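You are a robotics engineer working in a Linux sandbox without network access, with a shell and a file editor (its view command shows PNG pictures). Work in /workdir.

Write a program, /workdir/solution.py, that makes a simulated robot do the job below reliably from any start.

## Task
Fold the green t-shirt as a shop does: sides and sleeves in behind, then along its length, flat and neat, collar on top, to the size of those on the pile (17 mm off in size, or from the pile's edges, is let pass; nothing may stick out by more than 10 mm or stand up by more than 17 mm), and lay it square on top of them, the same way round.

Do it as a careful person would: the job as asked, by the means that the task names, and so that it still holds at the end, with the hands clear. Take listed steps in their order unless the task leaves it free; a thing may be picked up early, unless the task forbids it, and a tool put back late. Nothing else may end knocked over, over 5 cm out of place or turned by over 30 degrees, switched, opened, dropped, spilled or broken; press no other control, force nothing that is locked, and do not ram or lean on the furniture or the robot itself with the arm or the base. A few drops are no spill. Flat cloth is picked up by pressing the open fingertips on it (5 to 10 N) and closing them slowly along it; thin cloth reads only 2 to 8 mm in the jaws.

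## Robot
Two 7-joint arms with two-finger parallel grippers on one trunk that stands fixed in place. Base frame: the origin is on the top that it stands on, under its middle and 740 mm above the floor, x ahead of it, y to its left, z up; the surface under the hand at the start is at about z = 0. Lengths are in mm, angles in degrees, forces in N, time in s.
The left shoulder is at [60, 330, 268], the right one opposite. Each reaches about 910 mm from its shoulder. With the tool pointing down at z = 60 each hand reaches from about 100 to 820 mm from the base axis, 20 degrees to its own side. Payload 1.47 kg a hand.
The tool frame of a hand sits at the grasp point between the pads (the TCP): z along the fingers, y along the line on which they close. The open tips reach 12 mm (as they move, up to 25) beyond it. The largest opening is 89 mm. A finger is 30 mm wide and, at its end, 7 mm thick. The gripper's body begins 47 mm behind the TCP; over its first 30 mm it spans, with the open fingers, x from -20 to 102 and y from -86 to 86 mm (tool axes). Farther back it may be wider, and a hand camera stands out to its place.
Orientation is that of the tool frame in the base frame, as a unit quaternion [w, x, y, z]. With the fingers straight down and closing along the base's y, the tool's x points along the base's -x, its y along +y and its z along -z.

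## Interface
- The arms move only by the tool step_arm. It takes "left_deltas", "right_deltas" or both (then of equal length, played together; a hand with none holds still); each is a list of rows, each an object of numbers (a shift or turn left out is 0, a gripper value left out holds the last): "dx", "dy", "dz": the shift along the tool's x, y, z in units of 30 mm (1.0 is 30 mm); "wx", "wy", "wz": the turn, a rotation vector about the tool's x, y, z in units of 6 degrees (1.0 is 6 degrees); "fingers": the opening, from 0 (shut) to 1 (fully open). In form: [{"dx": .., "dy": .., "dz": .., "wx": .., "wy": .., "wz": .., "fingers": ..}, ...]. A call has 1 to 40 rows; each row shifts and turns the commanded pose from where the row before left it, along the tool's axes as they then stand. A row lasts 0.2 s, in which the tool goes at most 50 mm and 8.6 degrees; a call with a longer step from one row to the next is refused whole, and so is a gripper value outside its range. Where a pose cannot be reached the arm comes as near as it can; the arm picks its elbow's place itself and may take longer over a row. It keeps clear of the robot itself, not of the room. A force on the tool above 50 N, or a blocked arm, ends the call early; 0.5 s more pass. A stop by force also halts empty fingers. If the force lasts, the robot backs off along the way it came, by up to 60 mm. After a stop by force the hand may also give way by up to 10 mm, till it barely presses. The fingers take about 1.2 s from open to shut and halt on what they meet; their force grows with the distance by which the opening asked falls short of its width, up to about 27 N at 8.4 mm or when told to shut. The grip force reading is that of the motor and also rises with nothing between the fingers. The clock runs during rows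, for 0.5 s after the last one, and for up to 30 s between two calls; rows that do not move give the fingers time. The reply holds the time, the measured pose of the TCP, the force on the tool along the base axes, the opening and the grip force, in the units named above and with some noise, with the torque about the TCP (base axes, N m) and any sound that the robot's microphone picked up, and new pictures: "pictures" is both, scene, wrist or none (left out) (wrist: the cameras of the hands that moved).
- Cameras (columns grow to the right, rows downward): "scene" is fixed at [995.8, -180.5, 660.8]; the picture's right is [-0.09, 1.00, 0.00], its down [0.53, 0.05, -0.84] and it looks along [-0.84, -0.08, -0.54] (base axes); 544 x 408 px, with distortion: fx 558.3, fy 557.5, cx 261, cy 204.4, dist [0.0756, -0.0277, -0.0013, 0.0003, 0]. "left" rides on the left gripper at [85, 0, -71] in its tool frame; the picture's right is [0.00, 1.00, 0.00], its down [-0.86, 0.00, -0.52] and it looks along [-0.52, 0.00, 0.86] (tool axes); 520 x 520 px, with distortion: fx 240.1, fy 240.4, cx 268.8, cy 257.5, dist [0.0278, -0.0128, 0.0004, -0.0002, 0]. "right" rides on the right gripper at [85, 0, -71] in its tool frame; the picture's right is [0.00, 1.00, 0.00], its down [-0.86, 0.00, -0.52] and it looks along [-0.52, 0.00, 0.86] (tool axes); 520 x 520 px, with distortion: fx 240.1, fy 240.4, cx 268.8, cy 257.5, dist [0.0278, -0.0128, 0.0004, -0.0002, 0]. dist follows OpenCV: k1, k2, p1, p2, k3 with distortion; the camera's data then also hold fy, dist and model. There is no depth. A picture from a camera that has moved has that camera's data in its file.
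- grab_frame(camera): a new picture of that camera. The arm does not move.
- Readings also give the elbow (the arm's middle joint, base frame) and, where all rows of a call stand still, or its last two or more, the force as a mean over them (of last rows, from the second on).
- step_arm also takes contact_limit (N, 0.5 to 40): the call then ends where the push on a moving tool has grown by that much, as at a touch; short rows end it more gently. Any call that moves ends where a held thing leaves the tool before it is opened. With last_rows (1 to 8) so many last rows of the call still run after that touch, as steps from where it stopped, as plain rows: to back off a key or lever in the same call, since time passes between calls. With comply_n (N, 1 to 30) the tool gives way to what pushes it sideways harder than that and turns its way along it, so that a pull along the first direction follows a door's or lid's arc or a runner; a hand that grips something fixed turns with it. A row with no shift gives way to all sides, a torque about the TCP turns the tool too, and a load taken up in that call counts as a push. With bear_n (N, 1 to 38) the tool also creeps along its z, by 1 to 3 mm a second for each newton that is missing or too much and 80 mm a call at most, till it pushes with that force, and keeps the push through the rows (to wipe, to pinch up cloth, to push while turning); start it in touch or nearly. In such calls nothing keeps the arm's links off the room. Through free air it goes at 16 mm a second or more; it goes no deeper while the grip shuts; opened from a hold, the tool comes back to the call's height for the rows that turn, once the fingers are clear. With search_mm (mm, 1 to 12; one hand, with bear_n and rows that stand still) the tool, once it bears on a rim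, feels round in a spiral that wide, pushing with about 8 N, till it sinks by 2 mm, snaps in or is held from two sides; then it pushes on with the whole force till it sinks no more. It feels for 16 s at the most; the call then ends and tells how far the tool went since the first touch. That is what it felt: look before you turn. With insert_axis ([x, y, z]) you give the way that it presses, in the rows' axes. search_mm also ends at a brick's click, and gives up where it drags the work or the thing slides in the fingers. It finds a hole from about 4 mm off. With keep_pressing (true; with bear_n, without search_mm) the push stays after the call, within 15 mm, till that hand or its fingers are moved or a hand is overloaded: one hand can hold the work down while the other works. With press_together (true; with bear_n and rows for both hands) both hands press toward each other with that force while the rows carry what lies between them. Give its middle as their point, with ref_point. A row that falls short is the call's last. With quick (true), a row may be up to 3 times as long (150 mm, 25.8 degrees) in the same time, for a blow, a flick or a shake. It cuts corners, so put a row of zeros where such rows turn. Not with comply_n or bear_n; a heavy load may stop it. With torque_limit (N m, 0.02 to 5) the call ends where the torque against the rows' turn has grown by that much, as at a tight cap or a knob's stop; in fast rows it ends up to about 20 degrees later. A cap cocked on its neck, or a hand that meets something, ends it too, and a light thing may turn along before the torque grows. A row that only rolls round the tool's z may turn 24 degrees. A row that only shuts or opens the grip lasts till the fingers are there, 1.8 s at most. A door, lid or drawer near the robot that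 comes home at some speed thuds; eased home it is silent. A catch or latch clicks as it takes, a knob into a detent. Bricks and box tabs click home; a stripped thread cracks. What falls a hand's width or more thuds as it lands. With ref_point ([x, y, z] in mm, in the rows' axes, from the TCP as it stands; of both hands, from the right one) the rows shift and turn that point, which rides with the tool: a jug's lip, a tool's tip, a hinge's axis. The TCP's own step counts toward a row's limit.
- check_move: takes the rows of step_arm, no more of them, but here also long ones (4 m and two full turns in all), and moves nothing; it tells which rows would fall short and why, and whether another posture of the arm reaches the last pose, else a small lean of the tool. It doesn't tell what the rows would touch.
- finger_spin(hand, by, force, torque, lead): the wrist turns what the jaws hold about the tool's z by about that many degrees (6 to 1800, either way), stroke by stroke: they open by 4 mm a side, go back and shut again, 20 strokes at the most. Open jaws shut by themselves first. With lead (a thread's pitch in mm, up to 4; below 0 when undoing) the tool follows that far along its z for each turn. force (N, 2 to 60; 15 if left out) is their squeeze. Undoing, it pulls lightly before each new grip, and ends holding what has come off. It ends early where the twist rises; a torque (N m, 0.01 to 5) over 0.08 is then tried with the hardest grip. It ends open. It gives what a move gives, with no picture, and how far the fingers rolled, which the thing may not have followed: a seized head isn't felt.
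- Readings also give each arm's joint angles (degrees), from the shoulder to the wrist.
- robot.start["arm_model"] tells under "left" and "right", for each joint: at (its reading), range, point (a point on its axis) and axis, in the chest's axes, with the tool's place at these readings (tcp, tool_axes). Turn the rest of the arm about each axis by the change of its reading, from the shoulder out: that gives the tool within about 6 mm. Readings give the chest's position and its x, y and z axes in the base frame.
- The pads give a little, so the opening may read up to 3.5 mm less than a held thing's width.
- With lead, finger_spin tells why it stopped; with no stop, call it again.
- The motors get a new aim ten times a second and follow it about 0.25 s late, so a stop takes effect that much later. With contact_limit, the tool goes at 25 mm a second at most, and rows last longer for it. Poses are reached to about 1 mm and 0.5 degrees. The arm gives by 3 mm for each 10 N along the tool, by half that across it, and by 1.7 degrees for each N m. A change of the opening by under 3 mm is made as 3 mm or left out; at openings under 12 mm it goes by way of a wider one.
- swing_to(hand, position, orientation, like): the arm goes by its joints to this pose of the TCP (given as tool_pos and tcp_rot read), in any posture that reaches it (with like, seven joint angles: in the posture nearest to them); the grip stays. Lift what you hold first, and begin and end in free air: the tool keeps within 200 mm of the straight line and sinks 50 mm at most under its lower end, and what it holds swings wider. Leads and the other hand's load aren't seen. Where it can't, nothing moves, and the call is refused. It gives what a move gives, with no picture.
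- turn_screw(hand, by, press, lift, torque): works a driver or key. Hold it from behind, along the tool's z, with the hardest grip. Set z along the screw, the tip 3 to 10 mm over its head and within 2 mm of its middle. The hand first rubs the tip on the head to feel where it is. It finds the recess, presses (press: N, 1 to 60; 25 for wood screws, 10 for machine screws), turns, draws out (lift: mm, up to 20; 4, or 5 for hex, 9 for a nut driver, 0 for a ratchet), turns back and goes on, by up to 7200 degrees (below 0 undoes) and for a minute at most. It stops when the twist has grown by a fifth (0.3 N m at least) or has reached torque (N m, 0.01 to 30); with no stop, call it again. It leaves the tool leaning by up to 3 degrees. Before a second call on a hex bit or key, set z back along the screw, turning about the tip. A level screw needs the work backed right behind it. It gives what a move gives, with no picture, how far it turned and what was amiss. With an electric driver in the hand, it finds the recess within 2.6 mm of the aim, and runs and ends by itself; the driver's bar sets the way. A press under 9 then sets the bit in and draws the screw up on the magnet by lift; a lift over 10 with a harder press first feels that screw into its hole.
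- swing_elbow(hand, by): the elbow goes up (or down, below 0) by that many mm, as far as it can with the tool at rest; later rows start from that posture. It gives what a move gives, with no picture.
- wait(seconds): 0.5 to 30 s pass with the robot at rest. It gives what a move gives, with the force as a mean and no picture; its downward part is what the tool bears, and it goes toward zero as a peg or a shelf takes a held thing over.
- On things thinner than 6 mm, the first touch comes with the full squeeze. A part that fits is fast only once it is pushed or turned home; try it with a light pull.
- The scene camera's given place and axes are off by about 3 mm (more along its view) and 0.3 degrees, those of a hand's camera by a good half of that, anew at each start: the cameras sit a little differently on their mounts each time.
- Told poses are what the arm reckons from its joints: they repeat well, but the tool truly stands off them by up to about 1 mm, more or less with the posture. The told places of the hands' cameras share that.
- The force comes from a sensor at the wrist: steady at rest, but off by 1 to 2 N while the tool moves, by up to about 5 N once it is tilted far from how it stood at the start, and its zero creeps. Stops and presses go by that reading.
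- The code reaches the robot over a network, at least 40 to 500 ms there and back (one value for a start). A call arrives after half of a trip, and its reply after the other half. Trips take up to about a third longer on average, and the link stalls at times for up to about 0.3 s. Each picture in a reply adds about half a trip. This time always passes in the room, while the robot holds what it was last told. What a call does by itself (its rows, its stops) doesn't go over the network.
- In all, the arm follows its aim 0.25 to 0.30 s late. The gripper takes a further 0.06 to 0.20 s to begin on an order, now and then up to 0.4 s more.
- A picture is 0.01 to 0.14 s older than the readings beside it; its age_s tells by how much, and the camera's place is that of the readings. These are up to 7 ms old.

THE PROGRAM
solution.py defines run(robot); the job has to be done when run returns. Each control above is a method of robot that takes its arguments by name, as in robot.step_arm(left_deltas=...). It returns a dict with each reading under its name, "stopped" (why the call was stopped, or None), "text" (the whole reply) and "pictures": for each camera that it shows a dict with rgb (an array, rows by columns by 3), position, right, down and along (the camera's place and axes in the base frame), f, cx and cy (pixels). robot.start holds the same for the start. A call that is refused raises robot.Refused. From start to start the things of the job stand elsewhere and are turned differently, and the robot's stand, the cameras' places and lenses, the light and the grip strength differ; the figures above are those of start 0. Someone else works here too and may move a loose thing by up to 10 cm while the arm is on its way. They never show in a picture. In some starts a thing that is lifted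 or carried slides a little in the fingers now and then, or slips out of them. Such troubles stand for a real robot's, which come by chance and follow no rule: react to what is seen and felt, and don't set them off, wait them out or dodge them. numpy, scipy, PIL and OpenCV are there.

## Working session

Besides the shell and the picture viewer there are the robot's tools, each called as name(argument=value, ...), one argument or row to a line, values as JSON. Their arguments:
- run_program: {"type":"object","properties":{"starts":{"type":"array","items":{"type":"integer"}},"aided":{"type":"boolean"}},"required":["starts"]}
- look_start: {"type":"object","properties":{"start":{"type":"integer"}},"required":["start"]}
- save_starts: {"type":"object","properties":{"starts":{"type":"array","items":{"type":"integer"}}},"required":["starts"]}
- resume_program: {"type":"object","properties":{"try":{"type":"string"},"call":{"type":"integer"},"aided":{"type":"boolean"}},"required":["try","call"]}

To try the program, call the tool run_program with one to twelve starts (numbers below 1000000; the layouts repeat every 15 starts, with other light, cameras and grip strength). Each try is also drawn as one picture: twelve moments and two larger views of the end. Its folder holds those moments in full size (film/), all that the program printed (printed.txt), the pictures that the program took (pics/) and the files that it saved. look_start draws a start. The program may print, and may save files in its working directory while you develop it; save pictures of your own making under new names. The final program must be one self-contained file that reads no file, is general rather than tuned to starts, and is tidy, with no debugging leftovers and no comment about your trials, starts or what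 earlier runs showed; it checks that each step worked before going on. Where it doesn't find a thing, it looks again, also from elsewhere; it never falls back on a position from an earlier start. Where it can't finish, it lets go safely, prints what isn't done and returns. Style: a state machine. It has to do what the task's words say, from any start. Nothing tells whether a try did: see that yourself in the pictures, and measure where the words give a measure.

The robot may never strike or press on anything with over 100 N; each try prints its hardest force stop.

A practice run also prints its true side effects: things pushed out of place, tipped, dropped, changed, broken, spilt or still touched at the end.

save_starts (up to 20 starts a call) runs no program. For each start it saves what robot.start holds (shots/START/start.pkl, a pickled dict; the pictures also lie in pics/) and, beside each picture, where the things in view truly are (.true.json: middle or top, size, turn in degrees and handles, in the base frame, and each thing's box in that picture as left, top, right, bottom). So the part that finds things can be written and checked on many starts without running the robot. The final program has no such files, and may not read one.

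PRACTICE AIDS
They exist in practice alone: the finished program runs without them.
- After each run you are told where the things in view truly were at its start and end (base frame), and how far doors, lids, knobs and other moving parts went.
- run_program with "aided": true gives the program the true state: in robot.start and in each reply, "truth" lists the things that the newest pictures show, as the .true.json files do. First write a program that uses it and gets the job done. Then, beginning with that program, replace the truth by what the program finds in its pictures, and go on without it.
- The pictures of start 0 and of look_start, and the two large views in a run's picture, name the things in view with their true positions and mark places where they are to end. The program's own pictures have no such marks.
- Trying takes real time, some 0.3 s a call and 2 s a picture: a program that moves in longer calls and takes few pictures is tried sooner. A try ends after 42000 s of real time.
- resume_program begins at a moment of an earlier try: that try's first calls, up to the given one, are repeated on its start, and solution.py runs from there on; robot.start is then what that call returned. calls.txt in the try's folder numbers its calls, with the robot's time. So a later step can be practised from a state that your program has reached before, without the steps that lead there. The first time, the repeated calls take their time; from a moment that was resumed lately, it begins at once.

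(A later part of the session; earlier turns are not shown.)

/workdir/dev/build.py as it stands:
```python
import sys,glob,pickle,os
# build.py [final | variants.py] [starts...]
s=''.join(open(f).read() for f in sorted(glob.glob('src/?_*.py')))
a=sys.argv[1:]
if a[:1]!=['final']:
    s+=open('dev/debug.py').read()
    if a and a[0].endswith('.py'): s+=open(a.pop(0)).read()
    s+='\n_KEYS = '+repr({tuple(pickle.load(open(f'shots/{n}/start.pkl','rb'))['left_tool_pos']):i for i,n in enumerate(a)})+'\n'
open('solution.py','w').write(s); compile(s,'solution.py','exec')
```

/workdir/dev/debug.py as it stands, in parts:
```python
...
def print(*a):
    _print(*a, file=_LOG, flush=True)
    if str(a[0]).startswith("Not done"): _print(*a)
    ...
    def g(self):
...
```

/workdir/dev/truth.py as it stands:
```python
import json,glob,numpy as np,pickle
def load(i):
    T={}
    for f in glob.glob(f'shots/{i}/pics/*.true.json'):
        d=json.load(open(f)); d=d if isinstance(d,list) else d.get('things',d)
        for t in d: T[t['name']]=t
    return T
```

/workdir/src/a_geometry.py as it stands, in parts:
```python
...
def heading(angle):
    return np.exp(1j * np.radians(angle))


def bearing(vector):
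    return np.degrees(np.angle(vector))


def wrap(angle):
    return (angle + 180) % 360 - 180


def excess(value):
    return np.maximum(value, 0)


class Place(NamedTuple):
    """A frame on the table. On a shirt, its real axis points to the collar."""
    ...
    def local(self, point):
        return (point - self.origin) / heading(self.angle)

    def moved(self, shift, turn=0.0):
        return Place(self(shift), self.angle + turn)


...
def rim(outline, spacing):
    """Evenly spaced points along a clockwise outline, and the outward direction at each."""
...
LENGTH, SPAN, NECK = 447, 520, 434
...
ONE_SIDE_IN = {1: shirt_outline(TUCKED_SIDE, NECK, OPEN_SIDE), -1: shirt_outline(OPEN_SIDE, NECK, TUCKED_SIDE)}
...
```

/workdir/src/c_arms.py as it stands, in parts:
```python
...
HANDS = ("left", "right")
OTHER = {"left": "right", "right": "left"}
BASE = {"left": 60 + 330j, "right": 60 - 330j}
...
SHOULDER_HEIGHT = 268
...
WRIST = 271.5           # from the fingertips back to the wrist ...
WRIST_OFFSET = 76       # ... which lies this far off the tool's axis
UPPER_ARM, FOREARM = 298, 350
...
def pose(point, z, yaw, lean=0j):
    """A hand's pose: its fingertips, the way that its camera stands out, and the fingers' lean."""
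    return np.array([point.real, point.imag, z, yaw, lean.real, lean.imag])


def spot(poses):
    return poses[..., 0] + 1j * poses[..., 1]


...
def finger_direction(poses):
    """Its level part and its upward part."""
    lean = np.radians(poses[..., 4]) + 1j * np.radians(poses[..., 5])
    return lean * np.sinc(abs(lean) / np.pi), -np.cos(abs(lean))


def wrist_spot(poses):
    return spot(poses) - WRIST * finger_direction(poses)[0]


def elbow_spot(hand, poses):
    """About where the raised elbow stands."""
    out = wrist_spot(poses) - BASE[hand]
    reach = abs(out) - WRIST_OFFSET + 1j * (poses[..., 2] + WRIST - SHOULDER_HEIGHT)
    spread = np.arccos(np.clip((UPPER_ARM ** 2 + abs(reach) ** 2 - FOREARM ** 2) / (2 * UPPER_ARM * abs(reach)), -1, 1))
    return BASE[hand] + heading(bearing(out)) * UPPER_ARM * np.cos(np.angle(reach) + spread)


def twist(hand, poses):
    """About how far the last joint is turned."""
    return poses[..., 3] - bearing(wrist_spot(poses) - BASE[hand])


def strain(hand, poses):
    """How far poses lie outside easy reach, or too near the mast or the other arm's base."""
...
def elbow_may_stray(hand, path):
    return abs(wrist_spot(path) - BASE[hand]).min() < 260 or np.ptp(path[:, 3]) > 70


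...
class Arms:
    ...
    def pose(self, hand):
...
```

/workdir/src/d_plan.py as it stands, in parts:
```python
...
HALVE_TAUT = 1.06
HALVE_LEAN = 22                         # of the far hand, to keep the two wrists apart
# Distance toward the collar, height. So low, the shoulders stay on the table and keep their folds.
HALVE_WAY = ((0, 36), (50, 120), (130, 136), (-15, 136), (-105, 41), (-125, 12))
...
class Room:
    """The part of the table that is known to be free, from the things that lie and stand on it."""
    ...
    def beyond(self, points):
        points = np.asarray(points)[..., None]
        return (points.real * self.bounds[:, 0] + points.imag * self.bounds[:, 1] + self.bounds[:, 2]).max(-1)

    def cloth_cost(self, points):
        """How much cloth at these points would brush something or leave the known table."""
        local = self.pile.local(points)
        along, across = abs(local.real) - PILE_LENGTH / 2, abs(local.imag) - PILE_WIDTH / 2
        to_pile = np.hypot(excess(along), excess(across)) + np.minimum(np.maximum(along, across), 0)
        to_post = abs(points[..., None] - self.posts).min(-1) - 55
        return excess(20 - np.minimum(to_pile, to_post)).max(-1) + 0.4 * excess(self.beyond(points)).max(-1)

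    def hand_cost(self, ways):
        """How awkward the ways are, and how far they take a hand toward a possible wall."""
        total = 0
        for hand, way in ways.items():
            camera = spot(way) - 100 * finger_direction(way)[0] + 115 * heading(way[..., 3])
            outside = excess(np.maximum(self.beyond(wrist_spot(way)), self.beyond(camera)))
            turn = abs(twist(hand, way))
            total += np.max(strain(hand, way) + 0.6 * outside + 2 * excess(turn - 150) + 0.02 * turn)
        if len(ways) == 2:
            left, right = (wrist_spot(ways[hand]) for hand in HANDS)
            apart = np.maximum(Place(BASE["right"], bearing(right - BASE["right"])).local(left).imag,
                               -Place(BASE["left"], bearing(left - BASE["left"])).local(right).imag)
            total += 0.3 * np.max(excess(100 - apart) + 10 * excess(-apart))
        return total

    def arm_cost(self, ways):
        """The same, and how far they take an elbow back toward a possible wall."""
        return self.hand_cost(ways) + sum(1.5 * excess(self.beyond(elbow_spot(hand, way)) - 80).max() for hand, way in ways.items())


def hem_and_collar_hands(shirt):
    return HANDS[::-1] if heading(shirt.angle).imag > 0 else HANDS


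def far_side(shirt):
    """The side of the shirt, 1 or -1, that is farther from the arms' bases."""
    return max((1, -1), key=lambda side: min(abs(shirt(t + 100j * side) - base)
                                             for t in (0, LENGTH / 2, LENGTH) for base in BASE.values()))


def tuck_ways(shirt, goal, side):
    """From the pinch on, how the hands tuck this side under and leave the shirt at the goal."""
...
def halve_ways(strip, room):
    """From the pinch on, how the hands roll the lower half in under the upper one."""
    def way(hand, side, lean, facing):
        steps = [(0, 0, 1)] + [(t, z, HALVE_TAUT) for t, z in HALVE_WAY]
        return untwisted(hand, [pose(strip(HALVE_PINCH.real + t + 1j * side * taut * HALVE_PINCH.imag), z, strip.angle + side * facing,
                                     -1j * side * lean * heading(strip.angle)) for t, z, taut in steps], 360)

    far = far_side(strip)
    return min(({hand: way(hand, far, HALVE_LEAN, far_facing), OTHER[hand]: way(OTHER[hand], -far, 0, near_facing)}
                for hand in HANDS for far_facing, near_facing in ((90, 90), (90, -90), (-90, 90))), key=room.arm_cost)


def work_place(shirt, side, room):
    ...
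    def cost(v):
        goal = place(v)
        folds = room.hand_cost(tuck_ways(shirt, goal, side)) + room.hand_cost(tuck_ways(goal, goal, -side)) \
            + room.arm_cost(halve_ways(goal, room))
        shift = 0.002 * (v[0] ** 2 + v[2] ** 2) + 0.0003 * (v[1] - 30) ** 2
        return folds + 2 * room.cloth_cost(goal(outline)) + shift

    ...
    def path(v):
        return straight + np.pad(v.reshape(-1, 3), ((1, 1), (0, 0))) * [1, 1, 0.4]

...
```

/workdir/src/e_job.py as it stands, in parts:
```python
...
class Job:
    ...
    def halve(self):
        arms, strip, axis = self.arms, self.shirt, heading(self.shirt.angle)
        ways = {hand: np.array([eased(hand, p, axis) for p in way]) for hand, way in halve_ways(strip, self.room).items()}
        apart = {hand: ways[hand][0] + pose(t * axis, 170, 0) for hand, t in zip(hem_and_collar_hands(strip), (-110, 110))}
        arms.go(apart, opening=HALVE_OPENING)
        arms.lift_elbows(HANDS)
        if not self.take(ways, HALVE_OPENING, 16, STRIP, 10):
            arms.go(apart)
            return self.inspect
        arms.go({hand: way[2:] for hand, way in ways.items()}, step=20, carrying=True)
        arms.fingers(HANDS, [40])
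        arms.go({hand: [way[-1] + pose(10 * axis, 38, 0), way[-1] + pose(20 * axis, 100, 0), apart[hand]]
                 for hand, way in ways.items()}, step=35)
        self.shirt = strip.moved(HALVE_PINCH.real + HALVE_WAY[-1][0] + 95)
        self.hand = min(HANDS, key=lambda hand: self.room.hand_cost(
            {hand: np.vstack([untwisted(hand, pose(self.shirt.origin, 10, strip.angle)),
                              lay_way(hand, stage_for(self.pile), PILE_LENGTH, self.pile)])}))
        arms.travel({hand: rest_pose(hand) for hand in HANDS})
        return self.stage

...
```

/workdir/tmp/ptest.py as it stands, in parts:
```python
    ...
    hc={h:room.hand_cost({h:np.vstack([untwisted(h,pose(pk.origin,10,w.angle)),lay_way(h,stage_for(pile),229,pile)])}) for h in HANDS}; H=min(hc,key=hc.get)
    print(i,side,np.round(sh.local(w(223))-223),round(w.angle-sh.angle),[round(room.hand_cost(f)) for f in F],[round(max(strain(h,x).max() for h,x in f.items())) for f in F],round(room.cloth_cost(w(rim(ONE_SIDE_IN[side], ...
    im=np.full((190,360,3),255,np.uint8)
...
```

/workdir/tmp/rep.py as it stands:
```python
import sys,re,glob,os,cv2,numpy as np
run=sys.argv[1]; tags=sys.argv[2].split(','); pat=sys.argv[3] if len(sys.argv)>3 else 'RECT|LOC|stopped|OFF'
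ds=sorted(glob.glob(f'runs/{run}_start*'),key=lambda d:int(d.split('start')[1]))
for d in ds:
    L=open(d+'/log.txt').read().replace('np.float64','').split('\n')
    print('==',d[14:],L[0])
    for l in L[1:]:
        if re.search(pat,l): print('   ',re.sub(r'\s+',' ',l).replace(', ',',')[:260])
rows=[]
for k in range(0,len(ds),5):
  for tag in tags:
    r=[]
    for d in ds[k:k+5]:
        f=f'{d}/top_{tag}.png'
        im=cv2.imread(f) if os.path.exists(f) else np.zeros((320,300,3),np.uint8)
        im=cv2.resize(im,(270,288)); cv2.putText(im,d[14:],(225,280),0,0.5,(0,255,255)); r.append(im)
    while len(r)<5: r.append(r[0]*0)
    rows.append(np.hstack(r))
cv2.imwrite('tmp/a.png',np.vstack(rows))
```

```bash
cd /workdir && grep -E "FIT|pinch|PACK|SHORT|STOP" runs/024_start8/log.txt | cut -c1-200; python3 - <<'E'
import sys; sys.path.insert(0,'dev')
from truth import *
exec(''.join(open(f'src/{f}.py').read() for f in 'a_geometry b_vision c_arms d_plan'.split()))
def ap(ways):
    left, right = (wrist_spot(ways[hand]) for hand in HANDS)
    return np.maximum(Place(BASE["right"], bearing(right - BASE["right"])).local(left).imag,-Place(BASE["left"], bearing(left - BASE["left"])).local(right).imag).round()
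for i in (8,10,9,14):
    T=load(i); g=T['green t-shirt']; c=np.array(g['own_corners']); hem=complex(*((c[0]+c[1])[:2]/2)); shirt=Place(hem,bearing(complex(*g['neck'][:2])-hem))
    b=T.get('folded blue t-shirt'); pile=Place(complex(*b['centre'][:2]),wrap(b['yaw']+90)); room=Room(shirt,pile); side=far_side(shirt)
    outline = rim(ONE_SIDE_IN[side], 20)[0]
    def place(v): return shirt.moved(v[0] + 1j * side * v[1] + LENGTH / 2 * (1 - heading(v[2] / 4)), v[2] / 4)
    def parts(v):
        goal=place(v); return room.hand_cost(tuck_ways(shirt, goal, side)),room.hand_cost(tuck_ways(goal, goal, -side)),room.arm_cost(halve_ways(goal, room)),2 * room.cloth_cost(goal(outline)),0.002 * (v[0] ** 2 + v[2] ** 2) + 0.0003 * (v[1] - 30) ** 2
    print(i,shirt)
    for first in ([0,80,0],[0,120,-60],[0,120,60],[60,130,-80],[60,40,0]):
        first=np.array(first); r=optimize.minimize(lambda v:sum(parts(v)),first,method="Nelder-Mead", options=dict(initial_simplex=np.vstack([first, first + np.diag([40, 60, 30])]), xatol=1, fatol=0.1))
        H=halve_ways(place(r.x),room); print('  ',r.x.round(),np.round(parts(r.x)),round(r.fun),np.round(place(r.x).origin),[(h[0],round(wrap(x[0,3]))) for h,x in H.items()],ap(H))
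E
```

```text
  FIT open ok (319,-446)@91.2 0.94/0.01 
  FIT pile ok (218,113)@332.2 0.92/0.00 
  FIT pile ok (220,115)@331.5 0.89/0.00 
  FIT open ok (319,-449)@91.1 0.99/0.00 
  pinch [(3.1, 4.0, 74, -73), (2.4, 3.7, -49, -40)]
  FIT half ok (446,-425)@88.7 0.88/0.09 -68/130 -71/130 -78/130 -79/130 -80/130  own (4,168)(11,18)(352,67)(351,248) neck (431,2) top 18
  pinch [(3.3, 4.3, 78, -79), (2.4, 3.7, -51, -42)]
  FIT strip ok (443,-427)@90.7 0.99/0.00 -87/87 -88/88 -86/87 -89/88 -90/86  own (10,16)(-1,-34)(338,55)(351,-63) neck (432,0) top 22
  pinch [(8.0, 7.8, 66, 67), (8.8, 6.8, 17, -12)]
  FIT pile ok (218,116)@331.3 0.93/0.00 
  FIT packet ok (442,-242)@90.2 0.88/0.10 
  PACK folded 228x207 [183, 190, 203, 190, 183]   own (17,36)(-5,-24)(24,37)(40,-64) neck (106,-7) top 36
  FIT packet ok (447,-31)@334.2 0.84/0.12 
  PACK staged 239x204 [184, 191, 200, 187, 186] off (6,-10)@2.9  own (16,40)(-12,-17)(22,41)(36,-60) neck (106,-5) top 34
  pinch [(4.9, 5.6, -65, -70)]
  FIT packet ok (215,115)@331.7 0.99/0.00 
  PACK laid 235x194 [179, 189, 190, 193, 186] off (-1,-1)@0.3  own (69,32)(89,-59)(22,40)(40,-57) neck (98,-3) top 31 blue (3,0)@-0
  FIT packet ok (210,114)@331.3 0.96/0.00 
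  PACK end 237x195 [179, 189, 191, 194, 187] off (-4,-2)@-0.1  own (67,32)(88,-60)(20,40)(38,-58) neck (97,-3) top 30 blue (3,0)@-0
8 Place(origin=(318.5-446.5j), angle=np.float64(90.85706510625678))
   [ 38.  73. -14.] [58. 40. 39. 80.  4.] 221 (378-407j) [('r', -3), ('l', -3)] [ 66.  68.  88. 115.  61.  21.  11.]
   [ 33. 106. -42.] [59.  3. 61. 66.  7.] 197 (383-408j) [('r', -10), ('l', -10)] [ 80.  82. 100. 125.  76.  38.  29.]
   [ 39.  73. -14.] [58. 39. 38. 81.  4.] 221 (378-407j) [('r', -3), ('l', -3)] [ 66.  68.  88. 115.  61.  21.  11.]
   [ 42. 137. -75.] [ 4. 18. 54. 95. 18.] 189 (383-391j) [('r', 162), ('l', 162)] [103. 106. 121. 142. 101.  66.  58.]
   [ 34. 106. -42.] [59.  3. 61. 67.  7.] 197 (383-408j) [('r', -10), ('l', -10)] [ 80.  82. 100. 125.  76.  38.  29.]
10 Place(origin=(325.5-129j), angle=np.float64(92.70435738741637))
   [-47.  53. -13.] [ 3.  3. 10.  0.  5.] 21 (368-174j) [('l', -1), ('r', -1)] [117. 120. 104.  74. 125. 148. 152.]
   [-47.  53. -13.] [ 3.  3. 10.  0.  5.] 21 (368-174j) [('l', -1), ('r', -1)] [117. 121. 104.  74. 125. 148. 153.]
   [-46.  53. -13.] [ 3.  3. 10.  0.  5.] 21 (368-173j) [('l', -1), ('r', -1)] [117. 120. 104.  73. 125. 148. 152.]
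   [-47.  53. -13.] [ 3.  3. 10.  0.  5.] 21 (368-173j) [('l', 0), ('r', 0)] [117. 120. 104.  74. 125. 148. 152.]
   [-39.  79.  27.] [ 3.  3. 19.  0.  5.] 30 (433-161j) [('l', -170), ('r', -170)] [135. 139. 124.  96. 143. 162. 166.]
9 Place(origin=(355-129j), angle=np.float64(104.67639313745002))
   [-12. 121. -11.] [ 3.  3. 31.  0.  3.] 40 (465-112j) [('l', -168), ('r', -168)] [123. 127. 111.  81. 131. 153. 157.]
   [-20.  87. -56.] [ 3.  3. 15.  0.  8.] 29 (390-134j) [('l', 1), ('r', 1)] [105. 108.  90.  58. 113. 138. 143.]
   [-12. 121. -11.] [ 3.  3. 31.  0.  3.] 40 (465-112j) [('l', -168), ('r', -168)] [123. 127. 111.  81. 131. 153. 157.]
   [-20.  87. -57.] [ 3.  3. 15.  0.  8.] 29 (389-134j) [('l', 0), ('r', 0)] [105. 107.  90.  58. 112. 138. 143.]
   [-12. 121. -11.] [ 3.  3. 31.  0.  3.] 40 (464-113j) [('l', -168), ('r', -168)] [123. 126. 111.  81. 131. 153. 157.]
14 Place(origin=(357.5-134.5j), angle=np.float64(101.90566278166834))
   [-19.  96.  -4.] [ 3.  3. 26.  0.  2.] 34 (451-134j) [('l', -169), ('r', -169)] [128. 132. 117.  88. 136. 157. 161.]
   [-28.  53. -13.] [ 3. 28.  4.  0.  2.] 38 (402-154j) [('l', 9), ('r', 9)] [134. 138. 123.  93. 142. 163. 167.]
   [-19.  96.  -4.] [ 3.  3. 26.  0.  2.] 34 (451-134j) [('l', -169), ('r', -169)] [128. 132. 117.  88. 136. 157. 161.]
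   [-19.  96.  -4.] [ 3.  3. 26.  0.  2.] 34 (451-134j) [('l', -169), ('r', -169)] [128. 132. 117.  88. 136. 157. 161.]
   [-19.  96.  -3.] [ 3.  3. 26.  0.  2.] 34 (453-134j) [('l', -169), ('r', -169)] [129. 133. 118.  89. 137. 158. 162.]
```

```bash
cd /workdir && python3 - <<'E'
def sub(f,a,b):
    s=open(f).read(); assert s.count(a)==1,(f,a,s.count(a)); open(f,'w').write(s.replace(a,b))
d='src/d_plan.py'; c='src/c_arms.py'
s=open(c).read(); i=s.index('def elbow_spot'); j=s.index('def twist(')
s=s[:i]+'''def forearm(hand, poses):
    """Points from the raised elbow to the wrist: their spots, and their heights."""
    out = wrist_spot(poses) - BASE[hand]
    wrist = abs(out) + 1j * (poses[..., 2] - WRIST * finger_direction(poses)[1] - SHOULDER_HEIGHT)
    reach = wrist - WRIST_OFFSET
    spread = np.arccos(np.clip((UPPER_ARM ** 2 + abs(reach) ** 2 - FOREARM ** 2) / (2 * UPPER_ARM * abs(reach)), -1, 1))
    points = np.append(np.linspace(UPPER_ARM * np.exp(1j * (np.angle(reach) + spread)), reach, 7), [wrist], axis=0)
    return BASE[hand] + heading(bearing(out)) * points.real, SHOULDER_HEIGHT + points.imag


def clearance(ways):
    """The distance between the middles of the two forearms."""
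    (left, left_z), (right, right_z) = (forearm(hand, ways[hand]) for hand in HANDS)
    return np.hypot(abs(left[:, None] - right), left_z[:, None] - right_z).min()


'''+s[j:]
open(c,'w').write(s)
s=open(d).read(); i=s.index('    def hand_cost'); j=s.index('def hem_and_collar_hands')
s=s[:i]+'''    def hand_cost(self, ways):
        """How awkward the ways are, and how far they take a wrist toward a possible wall."""
        total = excess(150 - clearance(ways)) if len(ways) == 2 else 0
        for hand, way in ways.items():
            turn = abs(twist(hand, way))
            total += np.max(strain(hand, way) + 0.6 * excess(self.beyond(wrist_spot(way))) + 2 * excess(turn - 150) + 0.02 * turn)
        return total

    def arm_cost(self, ways):
        """The same, with the cameras and the elbows counted too."""
        total = self.hand_cost(ways)
        for hand, way in ways.items():
            camera = spot(way) - 100 * finger_direction(way)[0] + 115 * heading(way[..., 3])
            total += np.max(0.6 * excess(self.beyond(camera)) + 1.5 * excess(self.beyond(forearm(hand, way)[0][0]) - 80))
        return total


'''+s[j:]
s=s.replace('''HALVE_LEAN = 22                         # of the far hand, to keep the two wrists apart
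''','''HALVE_LEANS = ((22, 0), (19, 16))       # of the far and the near hand, to keep the two wrists apart
''').replace('''    return min(({hand: way(hand, far, HALVE_LEAN, far_facing), OTHER[hand]: way(OTHER[hand], -far, 0, near_facing)}
                for hand in HANDS for far_facing, near_facing in ((90, 90), (90, -90), (-90, 90))), key=room.arm_cost)''',
'''    return min(({hand: way(hand, far, leans[0], facings[0]), OTHER[hand]: way(OTHER[hand], -far, leans[1], facings[1])}
                for hand in HANDS for leans in HALVE_LEANS for facings in ((90, 90), (90, -90), (-90, 90))), key=room.arm_cost)''')
s=s.replace('folds + 2 * room','folds + 3 * room')
open(d,'w').write(s)
sub('src/e_job.py','[way[-1] + pose(10 * axis, 38, 0), way[-1] + pose(20 * axis, 100, 0), apart[hand]]\n                 for','[way[-1] + pose(13 * axis, 55, 0), apart[hand]] for')
s=open('tmp/ptest.py').read()
s=s.replace("round(ap(F[2]))","round(clearance(F[2]))").replace("elbow_spot(h,x)","forearm(h,x)[0][0]").replace("round(wrap(x[0,3])))","round(wrap(x[0,3])),round(np.hypot(*x[0,4:])))").replace("print(i,side,","print(i,np.round(w.origin),")
open('tmp/ptest.py','w').write(s)
E
python3 tmp/ptest.py
```

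```text
0 (207-35j) (75+49j) 0 [2, 2, 3] [0, 0, 0] 0 wr [335, 371, 258] [('l', 94, 52, 22), ('r', 47, 52, 0)] ap 227 el 80 X 610 right 1 0.7s
1 (296-175j) (5-75j) -1 [3, 3, 6] [0, 0, 0] 0 wr [221, 250, 218] [('r', 141, 169, 19), ('l', 150, 169, 16)] ap 214 el 17 X 513 left 1 0.7s
2 (236-157j) (32-40j) -1 [3, 3, 2] [0, 1, 0] 0 wr [236, 250, 287] [('r', 65, -23, 22), ('l', 46, -23, 0)] ap 184 el 43 X 568 left 1 0.9s
3 (215+33j) (57+87j) 0 [2, 2, 2] [0, 0, 0] 0 wr [307, 337, 307] [('l', 85, 47, 22), ('r', 34, 47, 0)] ap 227 el 80 X 613 right 2 0.8s
4 (215-23j) (107+67j) 0 [9, 2, 3] [7, 0, 0] 0 wr [308, 368, 271] [('l', 92, 51, 22), ('r', 45, 51, 0)] ap 227 el 80 X 617 right 1 0.8s
5 (436-180j) (-38-79j) 11 [3, 3, 6] [0, 0, 0] 0 wr [231, 251, 300] [('l', 150, -168, 19), ('r', 150, -168, 16)] ap 168 el 10 X 568 left 1 0.6s
6 (409-185j) (-27-114j) 7 [3, 3, 13] [0, 0, 0] 0 wr [228, 250, 290] [('l', 153, -172, 19), ('r', 141, -172, 16)] ap 155 el 10 X 550 left 1 0.6s
7 (307-185j) (-2-84j) 0 [3, 3, 6] [0, 0, 0] 0 wr [233, 251, 233] [('r', 143, 169, 19), ('l', 150, 169, 16)] ap 210 el 80 X 524 left 1 0.6s
8 (401-437j) (7-109j) -7 [3, 3, 45] [0, 0, 4] 12 wr [238, 274, 476] [('r', 28, -6, 19), ('l', 67, -6, 16)] ap 111 el -43 X 648 left 2 0.7s
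9 (492-106j) (-12-131j) 2 [3, 3, 26] [0, 0, 0] 0 wr [226, 250, 381] [('l', 156, -163, 19), ('r', 152, -163, 16)] ap 147 el -27 X 615 left 1 0.5s
10 (454-158j) (-39-85j) 11 [3, 3, 10] [0, 0, 0] 0 wr [229, 251, 326] [('l', 152, -167, 19), ('r', 150, -167, 16)] ap 160 el -6 X 584 left 2 0.6s
11 (323-176j) (-4-86j) -1 [3, 3, 6] [0, 0, 0] 0 wr [222, 250, 224] [('r', 146, 173, 19), ('l', 145, 173, 16)] ap 202 el 45 X 518 left 1 0.6s
12 (212+15j) (73+69j) 0 [2, 2, 2] [0, 0, 0] 0 wr [300, 346, 292] [('l', 87, 48, 22), ('r', 37, 48, 0)] ap 227 el 80 X 611 right 2 0.8s
13 (336-221j) (7-151j) -3 [3, 3, 22] [0, 1, 0] 0 wr [227, 250, 281] [('r', 148, 168, 19), ('l', 150, 168, 16)] ap 197 el 80 X 558 left 1 0.8s
14 (471-130j) (-20-103j) 2 [3, 3, 16] [0, 0, 0] 0 wr [227, 250, 355] [('l', 155, -166, 19), ('r', 150, -166, 16)] ap 150 el -20 X 599 left 1 0.7s
```

```bash
cd /workdir && python3 - <<'E'
def sub(f,a,b):
    s=open(f).read(); assert s.count(a)==1,(f,a,s.count(a)); open(f,'w').write(s.replace(a,b))
d='src/d_plan.py'; e='src/e_job.py'
sub(d,'''            total += np.max(0.6 * excess(self.beyond(camera)) + 1.5 * excess(self.beyond(forearm(hand, way)[0][0]) - 80))
''','''            elbow = forearm(hand, way)[0][0]
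            folded = 290 - abs(wrist_spot(way) - BASE[hand])
            total += np.max(0.6 * excess(self.beyond(camera)) + 1.5 * excess(self.beyond(elbow) - 80) + 0.3 * excess(folded))
''')
E
python3 tmp/ptest.py; python3 dev/build.py; sed -n '/^def run/,$p' src/e_job.py
```

```text
0 (189-5j) (42+62j) 0 [2, 2, 3] [0, 0, 0] 0 wr [335, 336, 270] [('l', 93, 52, 22), ('r', 42, 52, 0)] ap 227 el 84 X 592 right 2 0.9s
1 (314-186j) (-3-82j) 3 [3, 3, 11] [0, 0, 0] 0 wr [222, 250, 290] [('r', 147, 172, 22), ('l', 152, 172, 0)] ap 149 el -29 X 526 left 1 0.6s
2 (241-158j) (33-41j) 0 [3, 3, 2] [0, 1, 0] 0 wr [235, 250, 287] [('r', 64, -22, 22), ('l', 47, -22, 0)] ap 183 el 42 X 570 left 1 0.7s
3 (216+31j) (59+86j) 0 [2, 2, 2] [0, 0, 0] 0 wr [307, 339, 307] [('l', 85, 47, 22), ('r', 35, 47, 0)] ap 227 el 80 X 615 right 2 0.8s
4 (208-12j) (95+70j) 0 [12, 2, 3] [10, 0, 0] 0 wr [308, 356, 275] [('l', 91, 51, 22), ('r', 43, 51, 0)] ap 227 el 83 X 610 right 1 0.8s
5 (436-180j) (-38-79j) 11 [3, 3, 6] [0, 0, 0] 0 wr [231, 251, 300] [('l', 150, -168, 19), ('r', 150, -168, 16)] ap 168 el 10 X 568 left 1 0.6s
6 (409-185j) (-27-114j) 7 [3, 3, 13] [0, 0, 0] 0 wr [228, 250, 290] [('l', 153, -172, 19), ('r', 141, -172, 16)] ap 155 el 9 X 550 left 1 0.6s
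7 (315-186j) (-3-78j) 4 [3, 3, 11] [0, 0, 0] 0 wr [222, 250, 290] [('r', 147, 172, 22), ('l', 152, 172, 0)] ap 148 el 32 X 527 left 1 0.8s
8 (401-437j) (7-109j) -7 [3, 3, 45] [0, 0, 4] 12 wr [238, 274, 476] [('r', 28, -6, 19), ('l', 67, -6, 16)] ap 111 el -43 X 648 left 2 0.7s
9 (492-106j) (-12-131j) 2 [3, 3, 26] [0, 0, 0] 0 wr [226, 250, 381] [('l', 156, -163, 19), ('r', 152, -163, 16)] ap 147 el -27 X 615 left 1 0.5s
10 (454-158j) (-39-85j) 11 [3, 3, 10] [0, 0, 0] 0 wr [229, 251, 326] [('l', 152, -167, 19), ('r', 150, -167, 16)] ap 160 el -6 X 584 left 2 0.7s
11 (320-190j) (-18-82j) -1 [3, 3, 11] [0, 0, 0] 0 wr [223, 250, 291] [('r', 148, 173, 22), ('l', 150, 173, 0)] ap 145 el -6 X 526 left 1 0.9s
12 (212+15j) (73+69j) 0 [2, 2, 2] [0, 0, 0] 0 wr [300, 346, 292] [('l', 87, 48, 22), ('r', 37, 48, 0)] ap 227 el 80 X 611 right 2 0.9s
13 (337-221j) (7-152j) -4 [3, 3, 23] [0, 0, 0] 0 wr [228, 250, 282] [('r', 148, 168, 19), ('l', 150, 168, 16)] ap 197 el 79 X 559 left 1 0.8s
14 (471-130j) (-20-103j) 2 [3, 3, 16] [0, 0, 0] 0 wr [227, 250, 355] [('l', 155, -166, 19), ('r', 150, -166, 16)] ap 150 el -20 X 599 left 1 0.8s
def run(robot):
    job = Job(robot)
    state, visits = job.find_shirt, Counter()
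    try:
        job.arms.lift_elbows(HANDS)
        while state:
            visits[state] += 1
            if visits[state] > MOST_VISITS:
                raise Stuck("it has been tried too often")
            state = state()
    except (Stuck, Dropped, robot.Refused) as reason:
        print(f"Not done: stopped at '{state.__name__}': {reason}")
    job.withdraw()
```

```bash
cd /workdir && sed -i 's/BASE\[hand\]).min() < 260/BASE[hand]).min() < 215/' src/c_arms.py && python3 dev/build.py
```

```text
(no output)
```

run_program(
  starts=[0,1,2,4,5,6,7,8,9,10,12,13],
  aided=true,
)

```text
start 0: the program ran to its end; ended at 251 s after 163 calls; force stops 0; side effects: none; picture: runs/039_start0/film.png
truly, at the start (base frame, mm): green t-shirt middle [301.0, -170.0, 2.0], its own corners (two of the hem, then the upper outer ends) [[220.0, 103.0, 2.0], [16.0, -160.0, 2.0], [238.0, -440.0, 3.0], [546.0, -40.0, 3.0]], the middle of its top edge [462.0, -294.0, 2.0], 100% lying open; folded blue t-shirt middle [634.0, -519.0, 31.0], turned 125.0 degrees; folded yellow t-shirt middle [618.0, -515.0, 10.0], turned 123.0 degrees
truly, at the end (base frame, mm): green t-shirt middle [657.0, -507.0, 52.0], its own corners (two of the hem, then the upper outer ends) [[611.0, -610.0, 46.0], [570.0, -551.0, 51.0], [669.0, -579.0, 55.0], [590.0, -492.0, 51.0]], the middle of its top edge [559.0, -571.0, 43.0], 28% lying open; folded blue t-shirt middle [635.0, -519.0, 31.0], turned 125.0 degrees; folded yellow t-shirt middle [618.0, -515.0, 10.0], turned 123.0 degrees

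start 1: the program ran to its end; ended at 311 s after 198 calls; force stops 0; side effects: none; picture: runs/039_start1/film.png
truly, at the start (base frame, mm): green t-shirt middle [266.0, 61.0, 2.0], its own corners (two of the hem, then the upper outer ends) [[60.0, -136.0, 2.0], [387.0, -197.0, 2.0], [535.0, 127.0, 3.0], [39.0, 220.0, 3.0]], the middle of its top edge [303.0, 260.0, 2.0], 100% lying open
truly, at the end (base frame, mm): green t-shirt middle [44.0, 532.0, 52.0], its own corners (two of the hem, then the upper outer ends) [[118.0, 614.0, 47.0], [138.0, 554.0, 50.0], [60.0, 602.0, 56.0], [97.0, 479.0, 55.0]], the middle of its top edge [153.0, 574.0, 43.0], 29% lying open; folded blue t-shirt middle [64.0, 541.0, 31.0], turned -67.0 degrees; folded yellow t-shirt middle [77.0, 537.0, 10.0], turned -69.0 degrees

start 2: the program ran to its end; ended at 294 s after 176 calls; force stops 0; side effects: none; picture: runs/039_start2/film.png
truly, at the start (base frame, mm): green t-shirt middle [276.0, 42.0, 2.0], its own corners (two of the hem, then the upper outer ends) [[36.0, -112.0, 2.0], [346.0, -235.0, 2.0], [553.0, 55.0, 3.0], [84.0, 241.0, 3.0]], the middle of its top edge [351.0, 230.0, 2.0], 100% lying open; folded blue t-shirt middle [177.0, 552.0, 31.0], turned -61.0 degrees; folded yellow t-shirt middle [189.0, 547.0, 10.0], turned -63.0 degrees
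truly, at the end (base frame, mm): green t-shirt middle [166.0, 545.0, 52.0], its own corners (two of the hem, then the upper outer ends) [[226.0, 628.0, 55.0], [264.0, 571.0, 51.0], [181.0, 621.0, 52.0], [226.0, 508.0, 55.0]], the middle of its top edge [260.0, 607.0, 43.0], 28% lying open

start 4: the program ran to its end; ended at 242 s after 157 calls; force stops 0; side effects: none; picture: runs/039_start4/film.png
truly, at the start (base frame, mm): green t-shirt middle [271.0, -152.0, 2.0], its own corners (two of the hem, then the upper outer ends) [[193.0, 122.0, 2.0], [-14.0, -138.0, 2.0], [203.0, -421.0, 3.0], [517.0, -26.0, 3.0]], the middle of its top edge [429.0, -279.0, 2.0], 100% lying open; folded blue t-shirt middle [689.0, -433.0, 31.0], turned 150.0 degrees
truly, at the end (base frame, mm): green t-shirt middle [697.0, -425.0, 52.0], its own corners (two of the hem, then the upper outer ends) [[684.0, -530.0, 51.0], [639.0, -499.0, 51.0], [735.0, -491.0, 55.0], [632.0, -448.0, 51.0]], the middle of its top edge [628.0, -517.0, 44.0], 28% lying open; folded yellow t-shirt middle [680.0, -443.0, 10.0], turned 147.0 degrees

start 5: the program ran to its end; ended at 259 s after 178 calls; force stops 0; side effects: none; picture: runs/039_start5/film.png
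truly, at the start (base frame, mm): green t-shirt middle [308.0, 81.0, 2.0], its own corners (two of the hem, then the upper outer ends) [[149.0, -155.0, 2.0], [481.0, -145.0, 2.0], [556.0, 204.0, 3.0], [52.0, 188.0, 3.0]], the middle of its top edge [301.0, 284.0, 2.0], 100% lying open; folded blue t-shirt middle [194.0, 510.0, 31.0], turned -87.0 degrees; folded yellow t-shirt middle [207.0, 505.0, 10.0], turned -89.0 degrees
truly, at the end (base frame, mm): green t-shirt middle [182.0, 507.0, 52.0], its own corners (two of the hem, then the upper outer ends) [[277.0, 548.0, 52.0], [273.0, 487.0, 52.0], [226.0, 563.0, 51.0], [219.0, 453.0, 55.0]], the middle of its top edge [296.0, 512.0, 43.0], 28% lying open

start 6: the program ran to its end; ended at 269 s after 180 calls; force stops 0; side effects: none; picture: runs/039_start6/film.png
truly, at the start (base frame, mm): green t-shirt middle [265.0, 71.0, 2.0], its own corners (two of the hem, then the upper outer ends) [[100.0, -162.0, 2.0], [433.0, -159.0, 2.0], [516.0, 187.0, 3.0], [12.0, 184.0, 3.0]], the middle of its top edge [264.0, 274.0, 2.0], 100% lying open; folded blue t-shirt middle [235.0, 562.0, 31.0], turned -108.0 degrees; folded yellow t-shirt middle [241.0, 553.0, 10.0], turned -110.0 degrees
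truly, at the end (base frame, mm): green t-shirt middle [223.0, 570.0, 52.0], its own corners (two of the hem, then the upper outer ends) [[324.0, 571.0, 52.0], [308.0, 526.0, 52.0], [283.0, 609.0, 51.0], [236.0, 502.0, 55.0]], the middle of its top edge [331.0, 533.0, 43.0], 28% lying open; folded blue t-shirt middle [235.0, 563.0, 31.0], turned -108.0 degrees; folded yellow t-shirt middle [241.0, 553.0, 10.0], turned -110.0 degrees

start 7: the program ran to its end; ended at 272 s after 176 calls; force stops 0; side effects: none; picture: runs/039_start7/film.png
truly, at the start (base frame, mm): green t-shirt middle [270.0, 61.0, 2.0], its own corners (two of the hem, then the upper outer ends) [[62.0, -133.0, 2.0], [388.0, -199.0, 2.0], [540.0, 124.0, 3.0], [45.0, 223.0, 3.0]], the middle of its top edge [310.0, 260.0, 2.0], 100% lying open; folded blue t-shirt middle [162.0, 551.0, 31.0], turned -65.0 degrees; folded yellow t-shirt middle [174.0, 547.0, 10.0], turned -67.0 degrees
truly, at the end (base frame, mm): green t-shirt middle [156.0, 543.0, 52.0], its own corners (two of the hem, then the upper outer ends) [[231.0, 613.0, 50.0], [256.0, 561.0, 48.0], [181.0, 613.0, 51.0], [212.0, 502.0, 55.0]], the middle of its top edge [252.0, 603.0, 44.0], 28% lying open

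start 8: the program ran to its end; ended at 296 s after 171 calls; force stops 0; side effects: none; picture: runs/039_start8/film.png
truly, at the start (base frame, mm): green t-shirt middle [315.0, -214.0, 2.0], its own corners (two of the hem, then the upper outer ends) [[152.0, -449.0, 2.0], [485.0, -444.0, 3.0], [565.0, -96.0, 2.0], [61.0, -104.0, 3.0]], the middle of its top edge [312.0, -12.0, 2.0], 100% lying open; folded blue t-shirt middle [220.0, 115.0, 32.0], turned -119.0 degrees; folded yellow t-shirt middle [223.0, 108.0, 11.0], turned -122.0 degrees
truly, at the end (base frame, mm): green t-shirt middle [214.0, 128.0, 52.0], its own corners (two of the hem, then the upper outer ends) [[321.0, 121.0, 49.0], [293.0, 79.0, 51.0], [274.0, 146.0, 51.0], [228.0, 56.0, 55.0]], the middle of its top edge [308.0, 72.0, 45.0], 29% lying open; folded blue t-shirt middle [221.0, 115.0, 31.0], turned -120.0 degrees; folded yellow t-shirt middle [223.0, 108.0, 10.0], turned -122.0 degrees

start 9: the program ran to its end; ended at 288 s after 172 calls; force stops 0; side effects: none; picture: runs/039_start9/film.png
truly, at the start (base frame, mm): green t-shirt middle [297.0, 95.0, 2.0], its own corners (two of the hem, then the upper outer ends) [[194.0, -171.0, 2.0], [516.0, -87.0, 2.0], [511.0, 270.0, 3.0], [25.0, 139.0, 1.0]], the middle of its top edge [245.0, 291.0, 2.0], 100% lying open; folded blue t-shirt middle [215.0, 567.0, 31.0], turned -99.0 degrees; folded yellow t-shirt middle [223.0, 552.0, 10.0], turned -102.0 degrees
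truly, at the end (base frame, mm): green t-shirt middle [235.0, 559.0, 55.0], its own corners (two of the hem, then the upper outer ends) [[333.0, 588.0, 46.0], [327.0, 475.0, 37.0], [291.0, 612.0, 47.0], [273.0, 517.0, 70.0]], the middle of its top edge [353.0, 563.0, 41.0], 27% lying open; folded blue t-shirt middle [216.0, 568.0, 31.0], turned -99.0 degrees

start 10: the program ran to its end; ended at 267 s after 177 calls; force stops 0; side effects: none; picture: runs/039_start10/film.png
truly, at the start (base frame, mm): green t-shirt middle [315.0, 102.0, 2.0], its own corners (two of the hem, then the upper outer ends) [[159.0, -137.0, 2.0], [492.0, -121.0, 2.0], [561.0, 228.0, 3.0], [57.0, 205.0, 3.0]], the middle of its top edge [305.0, 305.0, 2.0], 100% lying open; folded blue t-shirt middle [241.0, 507.0, 31.0], turned -66.0 degrees; folded yellow t-shirt middle [254.0, 503.0, 10.0], turned -69.0 degrees
truly, at the end (base frame, mm): green t-shirt middle [234.0, 503.0, 53.0], its own corners (two of the hem, then the upper outer ends) [[312.0, 564.0, 49.0], [320.0, 533.0, 53.0], [258.0, 571.0, 52.0], [300.0, 466.0, 55.0]], the middle of its top edge [337.0, 540.0, 43.0], 27% lying open; folded blue t-shirt middle [242.0, 507.0, 31.0], turned -66.0 degrees; folded yellow t-shirt middle [254.0, 503.0, 10.0], turned -69.0 degrees

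start 12: the program ran to its end; ended at 280 s after 150 calls; force stops 0; side effects: none; picture: runs/039_start12/film.png
truly, at the start (base frame, mm): green t-shirt middle [282.0, -143.0, 2.0], its own corners (two of the hem, then the upper outer ends) [[223.0, 136.0, 2.0], [-1.0, -110.0, 2.0], [197.0, -406.0, 3.0], [536.0, -33.0, 3.0]], the middle of its top edge [432.0, -279.0, 2.0], 100% lying open; folded blue t-shirt middle [579.0, -417.0, 31.0], turned 122.0 degrees; folded yellow t-shirt middle [565.0, -414.0, 10.0], turned 119.0 degrees
truly, at the end (base frame, mm): green t-shirt middle [590.0, -415.0, 52.0], its own corners (two of the hem, then the upper outer ends) [[539.0, -506.0, 51.0], [509.0, -463.0, 54.0], [585.0, -494.0, 55.0], [529.0, -409.0, 52.0]], the middle of its top edge [490.0, -469.0, 48.0], 28% lying open; folded blue t-shirt middle [580.0, -417.0, 31.0], turned 122.0 degrees; folded yellow t-shirt middle [565.0, -414.0, 10.0], turned 119.0 degrees

start 13: the program ran to its end; ended at 256 s after 180 calls; force stops 0; side effects: none; picture: runs/039_start13/film.png
truly, at the start (base frame, mm): green t-shirt middle [233.0, 21.0, 2.0], its own corners (two of the hem, then the upper outer ends) [[34.0, -184.0, 2.0], [364.0, -232.0, 2.0], [499.0, 98.0, 3.0], [0.0, 171.0, 3.0]], the middle of its top edge [263.0, 222.0, 2.0], 100% lying open; folded blue t-shirt middle [246.0, 481.0, 31.0], turned -92.0 degrees; folded yellow t-shirt middle [256.0, 470.0, 10.0], turned -95.0 degrees
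truly, at the end (base frame, mm): green t-shirt middle [237.0, 483.0, 52.0], its own corners (two of the hem, then the upper outer ends) [[331.0, 497.0, 54.0], [332.0, 447.0, 48.0], [284.0, 542.0, 51.0], [281.0, 421.0, 55.0]], the middle of its top edge [352.0, 482.0, 43.0], 27% lying open; folded blue t-shirt middle [246.0, 482.0, 31.0], turned -93.0 degrees; folded yellow t-shirt middle [256.0, 470.0, 10.0], turned -95.0 degrees
```

```bash
cd /workdir && python3 tmp/rep.py 039 folded 'PACK|DRIFT|STOP|SHORT|EMPTY|MOVED|CRASH|Not|WALL|ELBOW|SCAN' | sed -E 's/ own (\([-0-9,]*\))+//; s/PACK //' | cut -c1-150; python3 tmp/hm.py end 039 > /dev/null
```

```text
== 0 {}
     ELBOW tuck_first_side 1
     WALL tuck_first_side (128,[-9,-19,20])
     WALL halve (102,[-24,-34,3])
     folded 228x191 [179,178,191,181,179] neck (102,-5) top 41
     staged 233x191 [183,178,190,181,178] off (-2,8)@2.2 neck (107,-8) top 42
     ELBOW stage 2
     WALL stage (57,[10,-32,15])
     DRIFT -7.5 (259,-8)
     laid 231x186 [169,172,178,184,182] off (-9,3)@2.9 neck (92,-2) top 35 blue (1,1)@-1
     end 231x191 [173,174,179,188,184] off (-12,7)@2.1 neck (92,-2) top 28 blue (0,1)@-1
     SCAN end [70.0]
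== 1 {}
     ELBOW find_pile 3
     ELBOW inspect 1
     folded 225x190 [177,175,184,181,170] neck (105,1) top 40
     staged 235x186 [177,170,183,177,171] off (5,3)@2.0 neck (102,-2) top 38
     ELBOW stage 3
     DRIFT -7.5 (248,-7)
     ELBOW lay 2
     laid 232x193 [171,171,182,189,182] off (-9,3)@-1.0 neck (97,-6) top 34 blue (3,-1)@-2
     ELBOW pat 3
     end 231x195 [175,175,183,190,182] off (-10,3)@-2.4 neck (97,-7) top 28 blue (2,-0)@-2
     ELBOW check 1
     SCAN end [70.0]
== 2 {}
     ELBOW find_pile 2
     ELBOW inspect 4
     ELBOW tuck_second_side 1
     folded 228x184 [175,173,182,177,171] neck (104,0) top 40
     staged 236x185 [175,171,182,175,173] off (1,3)@0.4 neck (108,2) top 38
     DRIFT 16.5 (253,19)
     ELBOW lay 1
     laid 225x188 [169,172,175,183,187] off (-2,-1)@1.7 neck (99,5) top 33 blue (1,-1)@-1
     ELBOW pat 2
     end 229x189 [172,174,177,183,185] off (-4,-1)@1.2 neck (101,6) top 26 blue (1,-1)@-1
     ELBOW check 2
     SCAN end [68.0]
== 4 {}
     WALL inspect (124,[-17,-25,28])
     ELBOW tuck_first_side 2
     WALL tuck_first_side (103,[2,-22,13])
     WALL halve (79,[-14,-33,-4])
     folded 228x186 [177,178,184,179,176] neck (106,-8) top 36
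     staged 235x183 [178,175,181,179,177] off (1,3)@0.9 neck (109,-7) top 35
     ELBOW stage 1
     WALL stage (55,[20,-29,6])
     DRIFT -27.0 (259,-27)
     laid 229x187 [174,172,177,182,186] off (2,2)@-0.9 neck (107,-13) top 34
     end 233x190 [174,173,178,184,189] off (-1,5)@-2.0 neck (106,-11) top 26
     SCAN end [68.0]
== 5 {}
     ELBOW find_pile 2
     ELBOW inspect 1
     ELBOW tuck_first_side 1
     folded 225x192 [171,182,191,184,179] neck (101,5) top 40
     staged 234x187 [175,180,184,182,178] off (-2,2)@1.3 neck (108,7) top 36
     ELBOW stage 1
     DRIFT -6.0 (260,-3)
     ELBOW lay 1
     laid 226x186 [172,173,179,183,184] off (-2,-3)@-2.8 neck (101,-4) top 33 blue (-1,0)@-1
     ELBOW pat 4
     end 229x189 [175,177,182,186,188] off (-3,-3)@-2.9 neck (101,-5) top 26 blue (0,1)@-1
     ELBOW check 3
     SCAN end [68.0]
== 6 {}
     ELBOW find_pile 1
     ELBOW inspect 1
     folded 226x185 [170,178,183,178,172] neck (103,4) top 41
     staged 238x182 [172,175,179,175,171] off (-2,1)@2.6 neck (108,6) top 37
     ELBOW stage 2
     DRIFT -16.5 (255,-11)
     laid 235x189 [169,174,183,186,183] off (-2,3)@-2.0 neck (103,-2) top 30 blue (3,-1)@-1
     ELBOW pat 3
     end 234x193 [171,174,182,187,190] off (-3,2)@-2.7 neck (103,-1) top 27 blue (2,-0)@-1
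     SCAN end [69.0]
     ELBOW withdraw 3
== 7 {}
     ELBOW find_pile 2
     folded 226x186 [177,175,184,183,177] neck (103,10) top 37
     staged 232x181 [175,174,180,178,176] off (1,8)@1.0 neck (107,4) top 36
     ELBOW stage 1
     DRIFT 24.0 (256,22)
     laid 226x184 [167,170,178,181,182] off (-4,-8)@0.2 neck (101,7) top 31 blue (-2,-0)@-1
     ELBOW pat 3
     end 229x190 [169,174,179,184,187] off (-5,-9)@0.6 neck (102,7) top 27
     ELBOW check 3
     SCAN end [69.0]
== 8 {}
     ELBOW find_pile 1
     ELBOW inspect 1
     folded 220x194 [175,182,191,189,185] neck (101,4) top 41
     staged 232x191 [181,179,189,186,186] off (-1,1)@2.6 neck (103,6) top 39
     DRIFT -24.0 (248,-21)
     ELBOW lay 1
     laid 229x203 [170,181,191,197,200] off (-3,8)@-0.0 neck (98,1) top 34 blue (0,-3)@-0
     ELBOW pat 5
     end 228x205 [173,183,191,201,202] off (-2,11)@-1.0 neck (98,1) top 28 blue (1,-3)@-1
     ELBOW check 1
     SCAN end [70.0]
== 9 {}
     folded 227x201 [165,173,198,175,175] neck (100,-11) top 54
     staged 237x200 [180,176,192,175,176] off (-7,-2)@4.6 neck (110,-4) top 54
     ELBOW stage 2
     DRIFT 0.0 (303,5)
     laid 236x194 [132,169,182,191,176] off (23,-2)@0.8 neck (142,15) top 61 blue (2,-1)@-1
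     ELBOW pat 3
     end 233x199 [128,170,185,195,179] off (21,0)@-2.3 neck (139,15) top 53 blue (3,0)@-1
     ELBOW check 3
     SCAN end [95.0]
     ELBOW withdraw 2
== 10 {}
     ELBOW find_pile 3
     ELBOW inspect 1
     ELBOW tuck_second_side 1
     folded 227x186 [167,172,184,173,171] neck (102,-5) top 40
     staged 234x180 [171,171,178,169,169] off (-1,-1)@2.1 neck (108,-3) top 37
     ELBOW stage 2
     DRIFT -15.0 (259,-14)
     laid 230x189 [161,169,174,182,186] off (0,-3)@-2.9 neck (103,-10) top 36 blue (3,-1)@-1
     ELBOW pat 2
     end 232x190 [163,168,176,185,190] off (-2,-3)@-3.5 neck (104,-12) top 28 blue (4,-2)@-1
     ELBOW check 1
     SCAN end [70.0]
== 12 {}
     WALL inspect (115,[-9,-23,21])
     WALL halve (101,[-23,-33,2])
     folded 226x197 [176,181,191,186,182] neck (105,-12) top 38
     staged 230x193 [176,179,187,182,181] off (-1,7)@1.4 neck (110,-17) top 35
     WALL stage (69,[14,-28,13])
     DRIFT -10.5 (263,-14)
     laid 228x196 [175,171,181,190,191] off (2,2)@2.6 neck (111,-9) top 31 blue (7,-1)@-1
     end 234x194 [177,175,182,190,193] off (-1,4)@1.6 neck (110,-6) top 28 blue (6,-0)@-1
     SCAN end [70.0]
== 13 {}
     ELBOW find_pile 2
     ELBOW inspect 4
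     folded 228x187 [180,174,183,180,176] neck (106,3) top 38
     staged 234x179 [179,173,177,177,175] off (1,1)@1.1 neck (107,5) top 36
     ELBOW stage 2
     DRIFT -9.0 (264,-9)
     ELBOW lay 1
     laid 228x180 [174,168,174,177,177] off (3,-0)@-2.3 neck (107,1) top 38 blue (2,-2)@-0
     ELBOW pat 2
     end 233x184 [175,170,176,181,181] off (3,1)@-1.9 neck (108,2) top 28 blue (2,-1)@-1
     ELBOW check 3
     SCAN end [70.0]
```

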